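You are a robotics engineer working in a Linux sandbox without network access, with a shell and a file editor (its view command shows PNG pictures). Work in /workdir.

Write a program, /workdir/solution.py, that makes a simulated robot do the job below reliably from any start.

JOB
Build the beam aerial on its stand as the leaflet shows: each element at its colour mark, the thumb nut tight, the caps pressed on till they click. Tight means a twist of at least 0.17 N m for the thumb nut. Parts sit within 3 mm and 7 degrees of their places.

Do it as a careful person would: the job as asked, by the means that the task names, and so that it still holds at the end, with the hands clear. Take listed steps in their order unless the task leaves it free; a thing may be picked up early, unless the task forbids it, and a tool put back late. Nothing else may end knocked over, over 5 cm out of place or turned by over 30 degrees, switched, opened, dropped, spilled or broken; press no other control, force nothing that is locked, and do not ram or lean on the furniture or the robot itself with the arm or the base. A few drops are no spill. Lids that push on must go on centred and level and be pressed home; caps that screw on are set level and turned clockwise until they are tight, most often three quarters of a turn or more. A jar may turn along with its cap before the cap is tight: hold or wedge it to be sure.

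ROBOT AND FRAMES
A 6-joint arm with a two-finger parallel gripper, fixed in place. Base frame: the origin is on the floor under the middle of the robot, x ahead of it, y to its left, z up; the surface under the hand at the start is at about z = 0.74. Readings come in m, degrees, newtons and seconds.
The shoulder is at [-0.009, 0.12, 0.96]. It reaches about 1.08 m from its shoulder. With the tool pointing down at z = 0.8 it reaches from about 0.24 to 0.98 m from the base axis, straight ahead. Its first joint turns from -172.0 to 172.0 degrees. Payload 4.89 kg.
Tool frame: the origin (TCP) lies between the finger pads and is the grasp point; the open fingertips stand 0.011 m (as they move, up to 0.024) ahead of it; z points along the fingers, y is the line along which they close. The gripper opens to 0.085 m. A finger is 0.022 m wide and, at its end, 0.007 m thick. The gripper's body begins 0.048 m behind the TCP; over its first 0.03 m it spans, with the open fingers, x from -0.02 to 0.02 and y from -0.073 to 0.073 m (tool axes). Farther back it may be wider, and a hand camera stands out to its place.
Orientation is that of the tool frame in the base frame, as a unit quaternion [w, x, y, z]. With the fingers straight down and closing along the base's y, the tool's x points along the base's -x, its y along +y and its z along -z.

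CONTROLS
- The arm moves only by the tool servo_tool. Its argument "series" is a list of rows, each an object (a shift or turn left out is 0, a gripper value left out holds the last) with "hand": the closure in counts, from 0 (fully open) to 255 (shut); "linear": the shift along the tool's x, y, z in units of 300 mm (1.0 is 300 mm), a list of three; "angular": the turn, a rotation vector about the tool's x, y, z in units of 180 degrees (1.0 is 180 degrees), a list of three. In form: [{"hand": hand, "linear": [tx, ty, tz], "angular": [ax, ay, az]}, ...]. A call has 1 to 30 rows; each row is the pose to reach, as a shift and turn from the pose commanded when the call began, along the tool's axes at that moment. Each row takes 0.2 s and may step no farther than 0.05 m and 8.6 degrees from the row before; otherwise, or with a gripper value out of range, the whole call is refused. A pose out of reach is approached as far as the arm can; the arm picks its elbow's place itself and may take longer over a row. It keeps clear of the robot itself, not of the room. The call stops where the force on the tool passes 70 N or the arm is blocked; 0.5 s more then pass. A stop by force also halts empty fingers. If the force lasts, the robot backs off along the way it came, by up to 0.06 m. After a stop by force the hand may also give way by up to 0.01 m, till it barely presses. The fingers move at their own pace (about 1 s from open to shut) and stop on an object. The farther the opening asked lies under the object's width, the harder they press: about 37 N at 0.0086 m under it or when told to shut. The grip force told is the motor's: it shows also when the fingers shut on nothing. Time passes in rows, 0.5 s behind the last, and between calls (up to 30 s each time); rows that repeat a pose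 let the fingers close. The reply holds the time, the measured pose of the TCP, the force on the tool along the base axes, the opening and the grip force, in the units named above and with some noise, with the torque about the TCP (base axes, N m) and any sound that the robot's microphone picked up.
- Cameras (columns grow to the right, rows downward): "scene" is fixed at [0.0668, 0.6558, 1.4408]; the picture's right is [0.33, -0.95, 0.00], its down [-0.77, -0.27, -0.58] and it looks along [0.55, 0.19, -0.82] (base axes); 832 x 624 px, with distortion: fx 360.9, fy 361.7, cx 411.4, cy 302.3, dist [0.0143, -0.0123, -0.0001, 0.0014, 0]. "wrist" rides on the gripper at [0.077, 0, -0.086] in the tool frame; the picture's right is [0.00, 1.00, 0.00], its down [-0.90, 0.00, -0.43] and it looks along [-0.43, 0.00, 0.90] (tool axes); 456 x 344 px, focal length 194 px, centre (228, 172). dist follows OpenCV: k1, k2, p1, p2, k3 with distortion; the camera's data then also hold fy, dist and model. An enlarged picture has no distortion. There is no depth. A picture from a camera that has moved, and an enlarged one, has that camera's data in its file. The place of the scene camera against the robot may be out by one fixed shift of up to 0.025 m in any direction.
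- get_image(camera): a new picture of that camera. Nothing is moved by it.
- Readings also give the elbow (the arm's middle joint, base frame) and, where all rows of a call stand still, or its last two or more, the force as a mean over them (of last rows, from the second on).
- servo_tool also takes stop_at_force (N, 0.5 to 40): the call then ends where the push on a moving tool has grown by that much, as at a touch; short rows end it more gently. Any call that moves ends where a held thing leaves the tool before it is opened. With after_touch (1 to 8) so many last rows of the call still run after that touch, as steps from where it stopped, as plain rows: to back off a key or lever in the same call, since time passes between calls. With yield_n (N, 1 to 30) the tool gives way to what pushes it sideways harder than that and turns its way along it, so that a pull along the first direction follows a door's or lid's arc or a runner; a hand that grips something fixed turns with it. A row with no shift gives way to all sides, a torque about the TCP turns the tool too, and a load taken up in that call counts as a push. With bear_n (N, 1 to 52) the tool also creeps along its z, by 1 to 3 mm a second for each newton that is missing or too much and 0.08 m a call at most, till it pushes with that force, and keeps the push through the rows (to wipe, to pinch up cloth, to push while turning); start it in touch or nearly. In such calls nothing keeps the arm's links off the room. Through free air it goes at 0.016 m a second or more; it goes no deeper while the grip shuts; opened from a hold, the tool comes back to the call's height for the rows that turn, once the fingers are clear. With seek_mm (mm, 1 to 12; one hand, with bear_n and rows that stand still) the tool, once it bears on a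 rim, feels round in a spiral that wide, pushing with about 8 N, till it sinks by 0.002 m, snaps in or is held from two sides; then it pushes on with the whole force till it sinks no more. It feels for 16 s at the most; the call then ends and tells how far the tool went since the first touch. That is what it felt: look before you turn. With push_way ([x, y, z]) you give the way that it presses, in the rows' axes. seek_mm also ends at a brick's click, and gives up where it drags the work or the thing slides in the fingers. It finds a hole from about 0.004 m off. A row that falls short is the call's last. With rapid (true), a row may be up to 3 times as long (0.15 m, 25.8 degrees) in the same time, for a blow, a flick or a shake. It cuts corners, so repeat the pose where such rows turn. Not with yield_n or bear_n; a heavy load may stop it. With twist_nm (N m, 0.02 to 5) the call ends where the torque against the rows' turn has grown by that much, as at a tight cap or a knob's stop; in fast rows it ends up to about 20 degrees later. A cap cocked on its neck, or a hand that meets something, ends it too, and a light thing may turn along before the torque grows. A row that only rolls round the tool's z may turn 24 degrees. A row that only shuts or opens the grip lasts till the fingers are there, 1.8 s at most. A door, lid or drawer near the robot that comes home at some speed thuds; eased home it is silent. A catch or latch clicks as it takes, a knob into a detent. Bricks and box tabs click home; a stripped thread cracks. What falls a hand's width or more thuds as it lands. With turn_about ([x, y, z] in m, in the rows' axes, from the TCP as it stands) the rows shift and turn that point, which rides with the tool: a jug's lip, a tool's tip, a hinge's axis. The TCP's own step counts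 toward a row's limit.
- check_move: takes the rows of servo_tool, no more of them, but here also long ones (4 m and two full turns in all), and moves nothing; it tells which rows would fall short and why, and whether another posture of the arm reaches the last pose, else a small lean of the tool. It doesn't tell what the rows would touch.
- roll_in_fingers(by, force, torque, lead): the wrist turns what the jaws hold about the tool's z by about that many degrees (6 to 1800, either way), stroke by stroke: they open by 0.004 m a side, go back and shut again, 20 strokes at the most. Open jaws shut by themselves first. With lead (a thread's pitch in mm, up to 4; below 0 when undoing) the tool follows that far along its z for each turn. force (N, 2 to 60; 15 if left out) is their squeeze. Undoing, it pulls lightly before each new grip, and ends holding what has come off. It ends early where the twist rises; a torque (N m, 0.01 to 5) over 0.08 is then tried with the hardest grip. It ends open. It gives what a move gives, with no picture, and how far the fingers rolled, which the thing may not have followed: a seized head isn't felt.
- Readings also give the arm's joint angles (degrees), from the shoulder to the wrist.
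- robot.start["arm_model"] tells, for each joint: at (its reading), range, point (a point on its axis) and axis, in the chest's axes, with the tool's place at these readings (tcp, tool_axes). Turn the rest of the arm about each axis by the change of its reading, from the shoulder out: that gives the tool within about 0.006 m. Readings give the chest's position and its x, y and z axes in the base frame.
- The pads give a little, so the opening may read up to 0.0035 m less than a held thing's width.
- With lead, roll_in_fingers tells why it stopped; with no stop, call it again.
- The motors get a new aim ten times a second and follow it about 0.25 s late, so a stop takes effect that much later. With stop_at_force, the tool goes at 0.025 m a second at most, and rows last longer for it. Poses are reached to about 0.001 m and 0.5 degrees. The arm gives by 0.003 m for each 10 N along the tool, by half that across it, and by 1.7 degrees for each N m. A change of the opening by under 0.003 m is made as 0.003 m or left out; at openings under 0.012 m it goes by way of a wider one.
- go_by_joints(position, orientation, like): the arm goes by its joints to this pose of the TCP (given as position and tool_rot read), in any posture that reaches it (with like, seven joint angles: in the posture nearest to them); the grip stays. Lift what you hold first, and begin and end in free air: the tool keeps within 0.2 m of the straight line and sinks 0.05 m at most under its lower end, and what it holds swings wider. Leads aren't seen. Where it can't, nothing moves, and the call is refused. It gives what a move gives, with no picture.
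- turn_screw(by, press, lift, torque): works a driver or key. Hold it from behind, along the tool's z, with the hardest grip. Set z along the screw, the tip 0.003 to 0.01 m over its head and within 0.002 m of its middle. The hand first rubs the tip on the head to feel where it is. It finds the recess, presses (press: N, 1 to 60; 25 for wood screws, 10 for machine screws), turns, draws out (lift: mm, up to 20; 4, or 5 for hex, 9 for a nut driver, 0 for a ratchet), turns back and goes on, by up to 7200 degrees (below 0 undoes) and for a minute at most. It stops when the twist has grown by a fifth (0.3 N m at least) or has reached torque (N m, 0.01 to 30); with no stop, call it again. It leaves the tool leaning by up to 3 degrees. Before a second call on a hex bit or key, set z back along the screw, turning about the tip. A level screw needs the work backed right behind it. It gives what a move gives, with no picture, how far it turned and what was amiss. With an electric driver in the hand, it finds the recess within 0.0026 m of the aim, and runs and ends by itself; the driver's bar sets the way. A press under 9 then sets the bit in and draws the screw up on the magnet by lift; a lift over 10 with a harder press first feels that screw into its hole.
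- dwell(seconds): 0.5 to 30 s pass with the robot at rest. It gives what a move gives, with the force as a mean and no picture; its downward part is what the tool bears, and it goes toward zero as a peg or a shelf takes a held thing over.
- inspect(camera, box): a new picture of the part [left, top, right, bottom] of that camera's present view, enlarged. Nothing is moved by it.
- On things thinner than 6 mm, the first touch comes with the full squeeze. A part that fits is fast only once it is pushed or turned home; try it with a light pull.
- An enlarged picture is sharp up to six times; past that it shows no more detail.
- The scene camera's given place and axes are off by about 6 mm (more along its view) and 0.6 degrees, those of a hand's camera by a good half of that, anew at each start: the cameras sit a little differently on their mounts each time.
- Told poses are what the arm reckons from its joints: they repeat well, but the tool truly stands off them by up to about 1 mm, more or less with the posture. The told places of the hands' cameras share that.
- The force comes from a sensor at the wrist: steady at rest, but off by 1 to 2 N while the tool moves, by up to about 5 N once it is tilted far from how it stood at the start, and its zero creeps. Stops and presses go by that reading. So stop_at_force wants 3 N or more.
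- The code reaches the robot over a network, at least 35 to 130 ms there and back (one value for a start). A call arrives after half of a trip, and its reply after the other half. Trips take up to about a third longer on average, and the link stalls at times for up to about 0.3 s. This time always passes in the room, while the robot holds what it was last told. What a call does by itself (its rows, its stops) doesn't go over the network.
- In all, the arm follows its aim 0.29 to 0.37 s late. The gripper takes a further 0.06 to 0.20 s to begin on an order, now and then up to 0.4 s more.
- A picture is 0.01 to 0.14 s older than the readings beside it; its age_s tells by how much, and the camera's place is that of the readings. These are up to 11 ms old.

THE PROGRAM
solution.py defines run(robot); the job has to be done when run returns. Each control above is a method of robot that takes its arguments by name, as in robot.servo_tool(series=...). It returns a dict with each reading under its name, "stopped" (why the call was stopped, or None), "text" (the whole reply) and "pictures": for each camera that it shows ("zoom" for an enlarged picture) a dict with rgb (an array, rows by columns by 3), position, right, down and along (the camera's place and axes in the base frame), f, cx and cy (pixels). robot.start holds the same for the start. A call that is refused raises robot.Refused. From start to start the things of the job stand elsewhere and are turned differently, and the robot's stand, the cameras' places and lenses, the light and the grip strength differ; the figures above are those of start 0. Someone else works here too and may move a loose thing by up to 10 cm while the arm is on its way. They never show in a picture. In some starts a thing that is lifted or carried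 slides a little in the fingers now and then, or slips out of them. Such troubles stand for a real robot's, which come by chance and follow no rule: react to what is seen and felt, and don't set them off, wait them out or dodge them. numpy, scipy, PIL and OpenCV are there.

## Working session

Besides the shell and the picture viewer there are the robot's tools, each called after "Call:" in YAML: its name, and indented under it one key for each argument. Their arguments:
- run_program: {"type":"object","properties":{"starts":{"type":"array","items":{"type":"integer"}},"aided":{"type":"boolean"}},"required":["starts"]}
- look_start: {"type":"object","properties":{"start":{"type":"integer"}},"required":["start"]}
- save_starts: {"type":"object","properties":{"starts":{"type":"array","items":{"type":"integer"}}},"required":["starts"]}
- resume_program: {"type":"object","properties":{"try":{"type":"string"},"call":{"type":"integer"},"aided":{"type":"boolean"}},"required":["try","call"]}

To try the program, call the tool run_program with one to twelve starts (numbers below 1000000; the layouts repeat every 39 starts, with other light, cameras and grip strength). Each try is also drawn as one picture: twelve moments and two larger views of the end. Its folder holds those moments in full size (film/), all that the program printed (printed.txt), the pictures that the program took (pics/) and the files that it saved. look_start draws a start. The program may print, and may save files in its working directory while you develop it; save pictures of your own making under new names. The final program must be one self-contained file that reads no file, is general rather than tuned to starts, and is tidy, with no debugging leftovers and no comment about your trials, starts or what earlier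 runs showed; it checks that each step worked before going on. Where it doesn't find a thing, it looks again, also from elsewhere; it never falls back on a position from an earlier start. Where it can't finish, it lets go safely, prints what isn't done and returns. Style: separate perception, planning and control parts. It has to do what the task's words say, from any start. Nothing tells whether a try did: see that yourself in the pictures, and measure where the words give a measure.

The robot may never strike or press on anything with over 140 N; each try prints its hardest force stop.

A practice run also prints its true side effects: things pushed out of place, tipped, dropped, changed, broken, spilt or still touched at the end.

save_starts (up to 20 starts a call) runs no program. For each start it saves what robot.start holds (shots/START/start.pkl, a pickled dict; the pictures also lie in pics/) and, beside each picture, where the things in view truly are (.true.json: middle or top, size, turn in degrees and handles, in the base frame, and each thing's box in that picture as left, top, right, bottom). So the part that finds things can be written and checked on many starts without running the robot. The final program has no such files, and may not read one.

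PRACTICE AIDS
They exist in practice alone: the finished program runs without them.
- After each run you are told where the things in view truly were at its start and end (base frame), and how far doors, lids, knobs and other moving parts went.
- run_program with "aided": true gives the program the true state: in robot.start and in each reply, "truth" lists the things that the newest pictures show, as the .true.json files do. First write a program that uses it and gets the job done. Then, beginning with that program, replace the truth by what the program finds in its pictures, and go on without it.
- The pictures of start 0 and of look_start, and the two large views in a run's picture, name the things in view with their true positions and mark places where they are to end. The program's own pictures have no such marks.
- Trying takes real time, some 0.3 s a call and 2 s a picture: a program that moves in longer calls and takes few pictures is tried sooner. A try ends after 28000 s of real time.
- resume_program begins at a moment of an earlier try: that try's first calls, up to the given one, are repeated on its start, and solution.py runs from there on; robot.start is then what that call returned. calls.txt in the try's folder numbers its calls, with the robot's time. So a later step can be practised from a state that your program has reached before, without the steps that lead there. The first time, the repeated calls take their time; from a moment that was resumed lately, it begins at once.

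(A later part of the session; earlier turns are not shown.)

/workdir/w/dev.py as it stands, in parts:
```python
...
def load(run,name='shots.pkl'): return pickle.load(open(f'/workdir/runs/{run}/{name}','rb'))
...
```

Call:
run_program:
  starts: [22,1]
  aided: true

```text
start 22: the program ran to its end; ended at 96 s after 63 calls; force stops 0; side effects: none; picture: runs/009_start22/film.png
truly, at the start (base frame, m): aerial boom middle [0.441, 0.652, 0.764], turned 37.0 degrees; element saddle middle [0.781, 0.307, 0.75], turned -119.0 degrees; red element middle [0.322, 0.817, 0.747], turned -54.0 degrees; element saddle middle [0.666, 0.511, 0.75], turned 83.0 degrees; gold element middle [0.173, 0.86, 0.747], turned -53.0 degrees; element saddle middle [0.607, 0.695, 0.75], turned -92.0 degrees; green element middle [0.398, 0.7, 0.747], turned -50.0 degrees; element saddle middle [0.467, 0.461, 0.75], turned -167.0 degrees; blue element middle [0.333, 0.905, 0.747], turned -53.0 degrees; element saddle middle [0.68, 0.406, 0.75], turned 101.0 degrees; purple element middle [0.424, 0.793, 0.747], turned -43.0 degrees; thumb nut middle [0.584, 0.441, 0.747], turned -142.0 degrees; keeper cap middle [0.771, 0.563, 0.748], turned 93.0 degrees; keeper cap middle [0.856, 0.514, 0.748], turned -67.0 degrees; keeper cap middle [0.749, 0.461, 0.748], turned 59.0 degrees; keeper cap middle [0.792, 0.38, 0.748], turned 90.0 degrees
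truly, at the end (base frame, m): aerial boom middle [0.441, 0.652, 0.764], turned 37.0 degrees; red element middle [0.322, 0.817, 0.747], turned -54.0 degrees; element saddle middle [0.666, 0.511, 0.75], turned 83.0 degrees; gold element middle [0.173, 0.86, 0.747], turned -53.0 degrees; element saddle middle [0.607, 0.695, 0.75], turned -92.0 degrees; green element middle [0.398, 0.7, 0.747], turned -50.0 degrees; element saddle middle [0.467, 0.461, 0.75], turned -167.0 degrees; blue element middle [0.333, 0.905, 0.747], turned -53.0 degrees; purple element middle [0.424, 0.793, 0.747], turned -43.0 degrees; thumb nut middle [0.584, 0.441, 0.747], turned -142.0 degrees; keeper cap middle [0.771, 0.563, 0.748], turned 93.0 degrees; keeper cap middle [0.856, 0.514, 0.748], turned -67.0 degrees

start 1: the program ran to its end; ended at 87 s after 59 calls; force stops 0; side effects: none; picture: runs/009_start1/film.png
truly, at the start (base frame, m): aerial boom middle [0.702, -0.142, 0.764], turned -132.0 degrees; element saddle middle [0.859, -0.243, 0.75], turned -146.0 degrees; red element middle [0.964, 0.006, 0.747], turned -139.0 degrees; element saddle middle [0.543, -0.703, 0.75], turned -3.0 degrees; gold element middle [1.029, 0.105, 0.747], turned -138.0 degrees; element saddle middle [0.316, -0.437, 0.75], turned 100.0 degrees; green element middle [0.919, -0.085, 0.747], turned -130.0 degrees; element saddle middle [0.547, -0.21, 0.75], turned -38.0 degrees; blue element middle [1.027, 0.009, 0.747], turned -126.0 degrees; element saddle middle [0.492, -0.323, 0.75], turned 172.0 degrees; purple element middle [0.914, -0.008, 0.747], turned -134.0 degrees; thumb nut middle [0.527, -0.166, 0.747], turned -70.0 degrees; keeper cap middle [0.704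, -0.37, 0.748], turned 21.0 degrees; keeper cap middle [0.638, -0.398, 0.748], turned -51.0 degrees; keeper cap middle [0.561, -0.388, 0.748], turned -168.0 degrees; keeper cap middle [0.554, -0.524, 0.748], turned -96.0 degrees
truly, at the end (base frame, m): aerial boom middle [0.702, -0.142, 0.764], turned -132.0 degrees; element saddle middle [0.859, -0.243, 0.75], turned -146.0 degrees; red element middle [0.964, 0.006, 0.747], turned -139.0 degrees; element saddle middle [0.543, -0.703, 0.75], turned -3.0 degrees; gold element middle [1.029, 0.105, 0.747], turned -138.0 degrees; element saddle middle [0.316, -0.437, 0.75], turned 100.0 degrees; green element middle [0.919, -0.085, 0.747], turned -130.0 degrees; element saddle middle [0.547, -0.21, 0.75], turned -38.0 degrees; blue element middle [1.027, 0.009, 0.747], turned -126.0 degrees; element saddle middle [0.492, -0.323, 0.75], turned 172.0 degrees; purple element middle [0.914, -0.008, 0.747], turned -134.0 degrees; thumb nut middle [0.527, -0.166, 0.747], turned -70.0 degrees; keeper cap middle [0.704, -0.37, 0.748], turned 21.0 degrees; keeper cap middle [0.638, -0.398, 0.748], turned -51.0 degrees; keeper cap middle [0.561, -0.388, 0.748], turned -168.0 degrees; keeper cap middle [0.554, -0.524, 0.748], turned -96.0 degrees
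```

```bash
cd /workdir; cat runs/009_start22/log.txt; cat runs/009_start1/log.txt; du -sh runs/009_start22; wc -l w/src/*
```

```text
   #1 t=1.4 servo_tool 3 {} h=1 p=[0.4912, 0.1118, 1.097] f=[0.0, 0.0, 0.1] tq=[-0.01, 0.0, -0.01] op=0.0851 g=0.0 mean force: [-0.02, 0.0, 0.07]
   #2 t=3.8 servo_tool 8 {} h= p=[0.5438, 0.1252, 1.2201] f=[-1.5, 0.1, 0.0] tq=[0.02, -0.18, 0.0] op=0.0851 g=0.1 mean force: [-1.31, -0.14, 0.3]
   #5 t=9.6 servo_tool 15 {} h= p=[0.3851, 0.38, 1.2202] f=[-0.4, -0.3, 0.4] tq=[0.05, -0.05, 0.05] op=0.0851 g=0.0 mean force: [-0.83, 0.18, 0.14]
leaflet <t001>
   #7 t=15.6 servo_tool 24 {} h= p=[0.5457, 0.5765, 0.9021] f=[-0.5, -0.9, 0.8] tq=[0.17, -0.06, 0.02] op=0.0851 g=0.1 mean force: [-0.07, -0.73, 0.54]
   #9 t=20.0 servo_tool 17 {} h= p=[0.5635, 0.5687, 0.9018] f=[-0.5, -0.3, 0.3] tq=[0.08, -0.08, 0.0] op=0.0851 g=0.1 mean force: [-0.26, -0.31, 0.4]
   #11 t=24.1 servo_tool 16 {} h= p=[0.5778, 0.5812, 0.9021] f=[-0.6, -1.1, 0.6] tq=[0.17, -0.09, -0.01] op=0.0851 g=0.1 mean force: [-0.61, -0.76, 0.42]
   #13 t=28.5 servo_tool 17 {} h= p=[0.5366, 0.5119, 0.9094] f=[-0.8, 0.1, -0.6] tq=[0.05, -0.13, 0.0] op=0.0851 g=0.1 mean force: [-0.75, 0.17, -0.41]
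   #15 t=33.9 servo_tool 22 {} h= p=[0.4993, 0.5258, 0.9035] f=[-0.9, 0.2, -0.3] tq=[0.02, -0.15, 0.0] op=0.0851 g=0.0 mean force: [-0.95, 0.07, -0.43]
   #17 t=39.2 servo_tool 22 {} h= p=[0.4994, 0.561, 0.9163] f=[-0.8, 0.0, -0.1] tq=[0.02, -0.14, 0.01] op=0.0851 g=0.1 mean force: [-1.11, 0.0, -0.18]
   #19 t=43.7 servo_tool 18 {} h= p=[0.563, 0.6046, 0.902] f=[-0.7, -0.6, 0.4] tq=[0.12, -0.1, 0.02] op=0.0851 g=0.1 mean force: [-0.52, -0.34, 0.16]
   #21 t=47.9 servo_tool 16 {} h= p=[0.5455, 0.5956, 0.902] f=[-0.1, -0.5, -0.1] tq=[0.09, 0.01, 0.01] op=0.0851 g=0.0 mean force: [-0.18, -0.39, -0.07]
   #23 t=53.0 servo_tool 21 {} h= p=[0.5029, 0.5412, 1.0193] f=[0.5, 0.0, 0.3] tq=[0.04, 0.08, 0.0] op=0.0851 g=0.1 mean force: [0.07, -0.07, 0.3]
calibrated 9 [0.5617 0.5905 0.7398] -44.948 0.756 [ 0.0002 -0.0017 -0.0004] [0.0022 0.0013 0.0014] 0.997
   #25 t=58.8 servo_tool 16 {} h= p=[0.3847, 0.3802, 1.2186] f=[-0.2, 0.1, 0.3] tq=[0.02, -0.04, 0.02] op=0.0851 g=0.1 mean force: [-0.66, -0.23, 0.02]
leaflet <t002>
   #27 t=60.6 servo_tool 3 {} h=1 p=[0.3848, 0.3801, 1.2186] f=[-0.4, 0.2, 0.0] tq=[0.0, -0.08, 0.01] op=0.0851 g=0.1 mean force: [-0.24, 0.07, 0.29]
   #28 t=64.0 servo_tool 13 {} h= p=[0.5274, 0.5468, 1.1202] f=[0.0, -0.5, 0.7] tq=[0.1, -0.01, 0.02] op=0.0851 g=0.2 mean force: [0.27, -0.28, 0.5]
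recognise boom [0.4459 0.6565 0.7398] 0.770 <t003>
recognise red element [0.3209 0.8177 0.7398] 0.960 <t004>
recognise gold element [0.172  0.8608 0.7398] 0.950 <t005>
recognise green element [0.3967 0.7002 0.7398] 0.850 <t006>
recognise blue element [0.3312 0.9059 0.7398] 0.920 <t007>
recognise purple element [0.4228 0.7939 0.7398] 0.870 <t008>
recognise thumb nut [0.5831 0.4406 0.7398] 0.860 <t009>
recognise saddle [0.7816 0.3069 0.7398] 0.860 <t010>
recognise saddle [0.6067 0.6953 0.7398] 0.810 <t011>
recognise saddle [0.6659 0.5117 0.7398] 0.820 <t012>
recognise saddle [0.4665 0.4608 0.7398] 0.840 <t013>
recognise saddle [0.6795 0.4059 0.7398] 0.850 <t014>
recognise cap [0.4241 1.0317 0.7397] 0.140 <t015>
recognise cap [0.8799 0.3559 0.7397] 0.800 <t016>
recognise cap [0.7923 0.3797 0.7397] 0.770 <t017>
recognise cap [0.7716 0.5639 0.7398] 0.710 <t018>
recognise cap [0.7489 0.461  0.7398] 0.740 <t019>
   #47 t=75.1 servo_tool 14 {} h= p=[0.7297, 0.2637, 1.12] f=[-0.4, -1.0, 0.3] tq=[0.19, -0.07, -0.02] op=0.0851 g=0.0 mean force: [0.12, -0.96, 0.7]
recognise cap [0.8564 0.5152 0.7398] 0.670 <t020>
   #50 t=78.9 servo_tool 13 {} h= p=[0.5316, 0.1664, 1.2194] f=[-0.9, 0.0, 0.0] tq=[0.04, -0.12, 0.01] op=0.0851 g=0.0 mean force: [-1.42, -0.42, -0.06]
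   #52 t=82.2 servo_tool 19 {} h= p=[0.3001, 0.364, 1.2197] f=[-0.9, 0.3, 0.0] tq=[0.02, -0.15, -0.02] op=0.0851 g=0.1 out of reach, approached as far as the arm can: row 11 (row 11: the arm would meet the robot's body; short by 0.02 m and 3.0 degrees)
   #53 t=83.2 servo_tool 7 {} h= p=[0.3001, 0.3639, 1.2197] f=[-1.0, 0.0, 0.1] tq=[0.03, -0.16, -0.02] op=0.0851 g=0.0 out of reach, approached as far as the arm can: row 1 (row 1: the arm would meet the robot's body; short by 0.039 m and 5.0 degrees)
   #54 t=84.2 servo_tool 7 {} h= p=[0.3001, 0.3639, 1.2197] f=[-0.9, 0.2, 0.0] tq=[0.02, -0.15, -0.02] op=0.0851 g=0.0 out of reach, approached as far as the arm can: row 1 (row 1: the arm would meet the robot's body; short by 0.039 m and 5.0 degrees)
   #55 t=85.2 servo_tool 7 {} h= p=[0.3001, 0.3639, 1.2197] f=[-0.7, 0.1, 0.0] tq=[0.04, -0.12, 0.0] op=0.0851 g=0.0 out of reach, approached as far as the arm can: row 1 (row 1: the arm would meet the robot's body; short by 0.039 m and 5.0 degrees)
   #56 t=86.2 servo_tool 7 {} h= p=[0.3001, 0.3639, 1.2197] f=[-0.9, 0.0, 0.1] tq=[0.05, -0.15, -0.01] op=0.0851 g=0.0 out of reach, approached as far as the arm can: row 1 (row 1: the arm would meet the robot's body; short by 0.039 m and 5.0 degrees)
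   #57 t=87.2 servo_tool 7 {} h= p=[0.3001, 0.3639, 1.2197] f=[-1.0, 0.1, 0.0] tq=[0.03, -0.17, -0.02] op=0.0851 g=0.1 out of reach, approached as far as the arm can: row 1 (row 1: the arm would meet the robot's body; short by 0.039 m and 5.0 degrees)
   #58 t=88.2 servo_tool 7 {} h= p=[0.3001, 0.3639, 1.2197] f=[-0.9, 0.1, 0.3] tq=[0.01, -0.14, -0.02] op=0.0851 g=0.0 out of reach, approached as far as the arm can: row 1 (row 1: the arm would meet the robot's body; short by 0.039 m and 5.0 degrees)
   #60 t=91.8 servo_tool 13 {} h= p=[0.4457, 0.5226, 1.1086] f=[-0.8, -1.3, 1.2] tq=[0.22, -0.12, 0.01] op=0.0851 g=0.2 mean force: [-0.28, -0.8, 0.48]
   #61 t=94.4 servo_tool 9 {} h= p=[0.2145, 0.702, 1.1188] f=[-0.1, -0.8, 0.4] tq=[0.15, -0.01, 0.0] op=0.0851 g=0.1 mean force: [-0.94, -0.3, 0.69]
   #62 t=95.8 servo_tool 3 {} h= p=[0.2161, 0.7031, 1.1198] f=[-0.5, -0.6, 0.2] tq=[0.12, -0.05, 0.01] op=0.0851 g=0.1 mean force: [-0.36, -0.46, 0.2]
scene missing [] n=17
real 32s cpu 11s calls 64
   #1 t=1.3 servo_tool 3 {} h=1 p=[0.5357, 0.0653, 1.0351] f=[0.1, 0.2, -0.2] tq=[-0.03, 0.01, 0.0] op=0.0853 g=0.0 mean force: [0.0, 0.04, 0.03]
   #2 t=3.9 servo_tool 10 {} h= p=[0.5547, 0.0681, 1.2202] f=[-0.1, -0.2, 0.6] tq=[0.03, 0.0, 0.01] op=0.0853 g=0.0 mean force: [-0.42, -0.16, 0.84]
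   #5 t=8.6 servo_tool 11 {} h= p=[0.5368, -0.1484, 1.22] f=[-0.2, 0.0, 0.7] tq=[0.01, 0.02, 0.01] op=0.0853 g=0.1 mean force: [-0.18, -0.35, 0.64]
leaflet <t001>
   #7 t=14.2 servo_tool 23 {} h= p=[0.7151, -0.1999, 0.9019] f=[-0.5, 0.2, 0.3] tq=[-0.04, -0.08, 0.02] op=0.0853 g=0.0 mean force: [-0.36, -0.06, 0.1]
   #9 t=18.3 servo_tool 17 {} h= p=[0.7168, -0.2211, 0.9013] f=[-0.7, -0.4, 0.4] tq=[0.05, -0.09, 0.01] op=0.0853 g=0.0 mean force: [-0.6, -0.07, 0.21]
   #11 t=22.3 servo_tool 16 {} h= p=[0.7368, -0.2297, 0.9017] f=[-0.4, -0.1, 0.0] tq=[0.0, -0.06, 0.0] op=0.0853 g=0.0 mean force: [-0.36, -0.06, 0.01]
   #13 t=26.5 servo_tool 17 {} h= p=[0.6548, -0.2184, 0.9092] f=[-0.3, 0.0, 0.5] tq=[0.01, -0.02, 0.02] op=0.0853 g=0.1 mean force: [-0.38, -0.06, 0.54]
   #15 t=31.8 servo_tool 23 {} h= p=[0.6498, -0.1763, 0.9017] f=[-0.8, -0.1, 0.6] tq=[0.03, -0.08, 0.04] op=0.0853 g=0.2 mean force: [-0.55, -0.22, 0.75]
   #17 t=37.2 servo_tool 23 {} h= p=[0.6848, -0.1605, 0.9151] f=[-1.1, -0.4, 0.3] tq=[0.04, -0.14, 0.06] op=0.0853 g=0.0 mean force: [-1.13, -0.29, 0.42]
   #19 t=41.5 servo_tool 18 {} h= p=[0.7516, -0.2017, 0.9016] f=[-0.4, -0.1, 0.2] tq=[0.0, -0.05, 0.02] op=0.0853 g=0.0 mean force: [-0.58, -0.28, 0.22]
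   #21 t=45.5 servo_tool 16 {} h= p=[0.7341, -0.189, 0.9016] f=[-0.4, -0.4, 0.2] tq=[0.06, -0.09, 0.01] op=0.0853 g=0.0 mean force: [-0.42, -0.28, 0.18]
   #23 t=50.6 servo_tool 22 {} h= p=[0.7621, -0.2141, 0.9193] f=[-0.8, 0.2, -0.9] tq=[-0.01, -0.02, 0.0] op=0.0853 g=0.1 mean force: [-0.91, 0.35, -0.57]
   #25 t=54.2 servo_tool 14 {} h= p=[0.6649, -0.1725, 1.0186] f=[-0.2, -0.1, 0.2] tq=[0.01, -0.04, 0.01] op=0.0853 g=0.1 mean force: [-0.52, -0.13, -0.06]
calibrated 10 [ 0.7318 -0.2087  0.7394] -135.119 0.668 [ 0.0021 -0.     -0.0006] [ 0.0022 -0.      0.0014] 0.997
   #27 t=59.5 servo_tool 14 {} h= p=[0.5369, -0.1484, 1.2178] f=[-0.5, -0.6, 0.3] tq=[0.08, -0.07, 0.06] op=0.0853 g=0.1 mean force: [-0.79, -0.36, 0.56]
leaflet <t002>
   #29 t=61.1 servo_tool 3 {} h=1 p=[0.537, -0.1484, 1.2178] f=[-0.6, -0.1, 0.8] tq=[0.03, -0.04, 0.04] op=0.0853 g=0.0 mean force: [-0.61, -0.32, 0.46]
   #30 t=64.4 servo_tool 13 {} h= p=[0.7476, -0.2137, 1.119] f=[-0.7, -0.4, -0.1] tq=[0.04, -0.09, 0.0] op=0.0853 g=0.1 mean force: [-0.33, -0.42, -0.29]
recognise boom [ 0.6968 -0.1466  0.7394] 0.630 <t003>
recognise red element [0.9649 0.0064 0.7394] 0.940 <t004>
recognise gold element [1.0306 0.1055 0.7394] 0.940 <t005>
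recognise green element [ 0.9201 -0.0849  0.7394] 0.880 <t006>
recognise blue element [1.0287 0.0085 0.7394] 0.870 <t007>
recognise purple element [ 0.9154 -0.008   0.7394] 0.900 <t008>
recognise thumb nut [ 0.5267 -0.1652  0.7394] 0.670 <t009>
recognise saddle [ 0.5465 -0.2098  0.7394] 0.790 <t010>
recognise saddle [ 0.5418 -0.7035  0.7394] 0.690 <t011>
recognise saddle [ 0.8593 -0.2434  0.7394] 0.670 <t012>
recognise saddle [ 0.4916 -0.3226  0.7394] 0.760 <t013>
recognise cap [ 0.5528 -0.5243  0.7394] 0.730 <t014>
recognise cap [ 0.5605 -0.3877  0.7394] 0.520 <t015>
recognise cap [ 0.5361 -0.4216  0.7394] 0.640 <t016>
recognise cap [ 0.7955 -0.0418  0.7394] 0.890 <t017>
recognise cap [ 0.6377 -0.3986  0.7394] 0.540 <t018>
recognise cap [ 0.7035 -0.371   0.7394] 0.530 <t019>
recognise cap [ 0.4974 -0.3127  0.7394] 0.250 <t020>
recognise cap [ 0.5531 -0.2065  0.7394] 0.160 <t021>
   #51 t=74.7 servo_tool 14 {} h= p=[0.5657, -0.5116, 1.1197] f=[-0.4, 0.4, -0.2] tq=[-0.05, -0.05, 0.0] op=0.0853 g=0.1 mean force: [-0.57, -0.18, 0.03]
recognise saddle [ 0.3156 -0.4357  0.7394] 0.760 <t022>
   #54 t=79.0 servo_tool 13 {} h= p=[0.3989, -0.3667, 1.2191] f=[-0.7, -0.5, 0.2] tq=[0.07, -0.1, 0.08] op=0.0853 g=0.0 mean force: [-1.04, -0.11, -0.04]
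   #56 t=83.6 servo_tool 19 {} h= p=[0.5474, 0.1106, 1.2194] f=[-0.6, -0.4, 0.7] tq=[0.04, -0.06, 0.02] op=0.0853 g=0.0 mean force: [-0.82, 0.15, 0.72]
   #58 t=87.1 servo_tool 13 {} h= p=[0.7673, 0.1334, 1.1197] f=[-0.7, -0.1, 0.0] tq=[0.0, -0.09, 0.02] op=0.0853 g=0.1 mean force: [-0.22, -0.11, -0.37]
scene missing [] n=17
real 31s cpu 12s calls 60
33M	runs/009_start22
  186 w/src/a_geometry.py
  109 w/src/b_parts.py
  244 w/src/c_fit.py
  256 w/src/d_survey.py
  270 w/src/e_planning.py
   77 w/src/f_control.py
  109 w/src/g_job.py
 1251 total
```

```bash
cd /workdir; cat > w/tt.py <<'EOF'
import sys,cv2,numpy as np
run=sys.argv[1]; ids=[]
for a in sys.argv[3:]:
    ids+= list(range(int(a.split('-')[0]),int(a.split('-')[-1])+1))
ims=[cv2.imread(f'/workdir/runs/{run}/t{i:03d}.jpg') for i in ids]; ims=[i for i in ims if i is not None]; n=int(sys.argv[2])
while len(ims)%n: ims.append(np.zeros_like(ims[0]))
im=np.vstack([np.hstack(ims[i:i+n]) for i in range(0,len(ims),n)])
if im.shape[1]>2100: im=cv2.resize(im,None,fx=2100/im.shape[1],fy=2100/im.shape[1],interpolation=cv2.INTER_AREA)
cv2.imwrite('/workdir/w/v.png',im)
EOF
python w/tt.py 009_start1 3 2 3 15 17 18 20; python - <<'EOF'
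import pickle
for r in ('009_start22','009_start1'):
  c=pickle.load(open(f'/workdir/runs/{r}/calls.pkl','rb'))
  for i in (2,5,25,50,52,54,56):
    if 'joint angles' in c[i][2]: print(r,i,c[i][2]['joint angles'],c[i][2]['elbow'])
print(c[2][2].keys())
EOF
```

```text
009_start22 2 [-5.3, -14.8, 0.0, 100.6, 109.4, 81.6, -0.3] [-0.0469, 0.017, 1.371]
009_start22 5 [29.8, -14.7, 0.0, 100.6, 109.6, 81.9, 0.0] [-0.037, -0.0482, 1.371]
009_start22 25 [29.8, -14.7, 0.0, 100.8, 109.7, 81.9, -0.1] [-0.037, -0.048, 1.3709]
009_start22 50 [-0.2, -14.6, 0.0, 100.5, 109.5, 81.9, 0.0] [-0.047, 0.007, 1.3711]
009_start22 52 [33.7, -22.6, 0.0, 104.3, 102.1, 81.5, -0.2] [-0.0799, -0.085, 1.3521]
009_start22 54 [33.6, -22.7, 0.0, 104.3, 102.1, 81.4, -0.2] [-0.0799, -0.085, 1.3521]
009_start22 56 [33.6, -22.7, 0.0, 104.3, 102.1, 81.4, -0.2] [-0.0799, -0.085, 1.3521]
009_start1 2 [-11.9, -14.8, 0.0, 100.7, 109.6, 81.9, 0.1] [-0.045, 0.0291, 1.371]
009_start1 5 [-37.1, -14.9, 0.0, 100.8, 109.8, 81.7, -0.3] [-0.0229, 0.072, 1.371]
009_start1 25 [-28.2, 18.7, 0.0, 86.4, 105.1, 90.1, -0.1] [0.183, -0.0581, 1.3633]
009_start1 54 [-67.0, -14.8, 0.0, 100.8, 109.7, 81.8, 0.1] [0.0241, 0.1029, 1.3711]
009_start1 56 [-6.9, -14.7, 0.0, 100.7, 109.6, 81.9, 0.1] [-0.0472, 0.02, 1.371]
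dict_keys(['stopped', 'text', 'time_s', 'position', 'tool_rot', 'ft_force', 'mean force', 'ft_torque', 'opening', 'grip_force', 'joint angles', 'elbow', "joints allow a turn about the tool's z of", 'chest position', 'chest axes', 'truth', 'pictures'])
```

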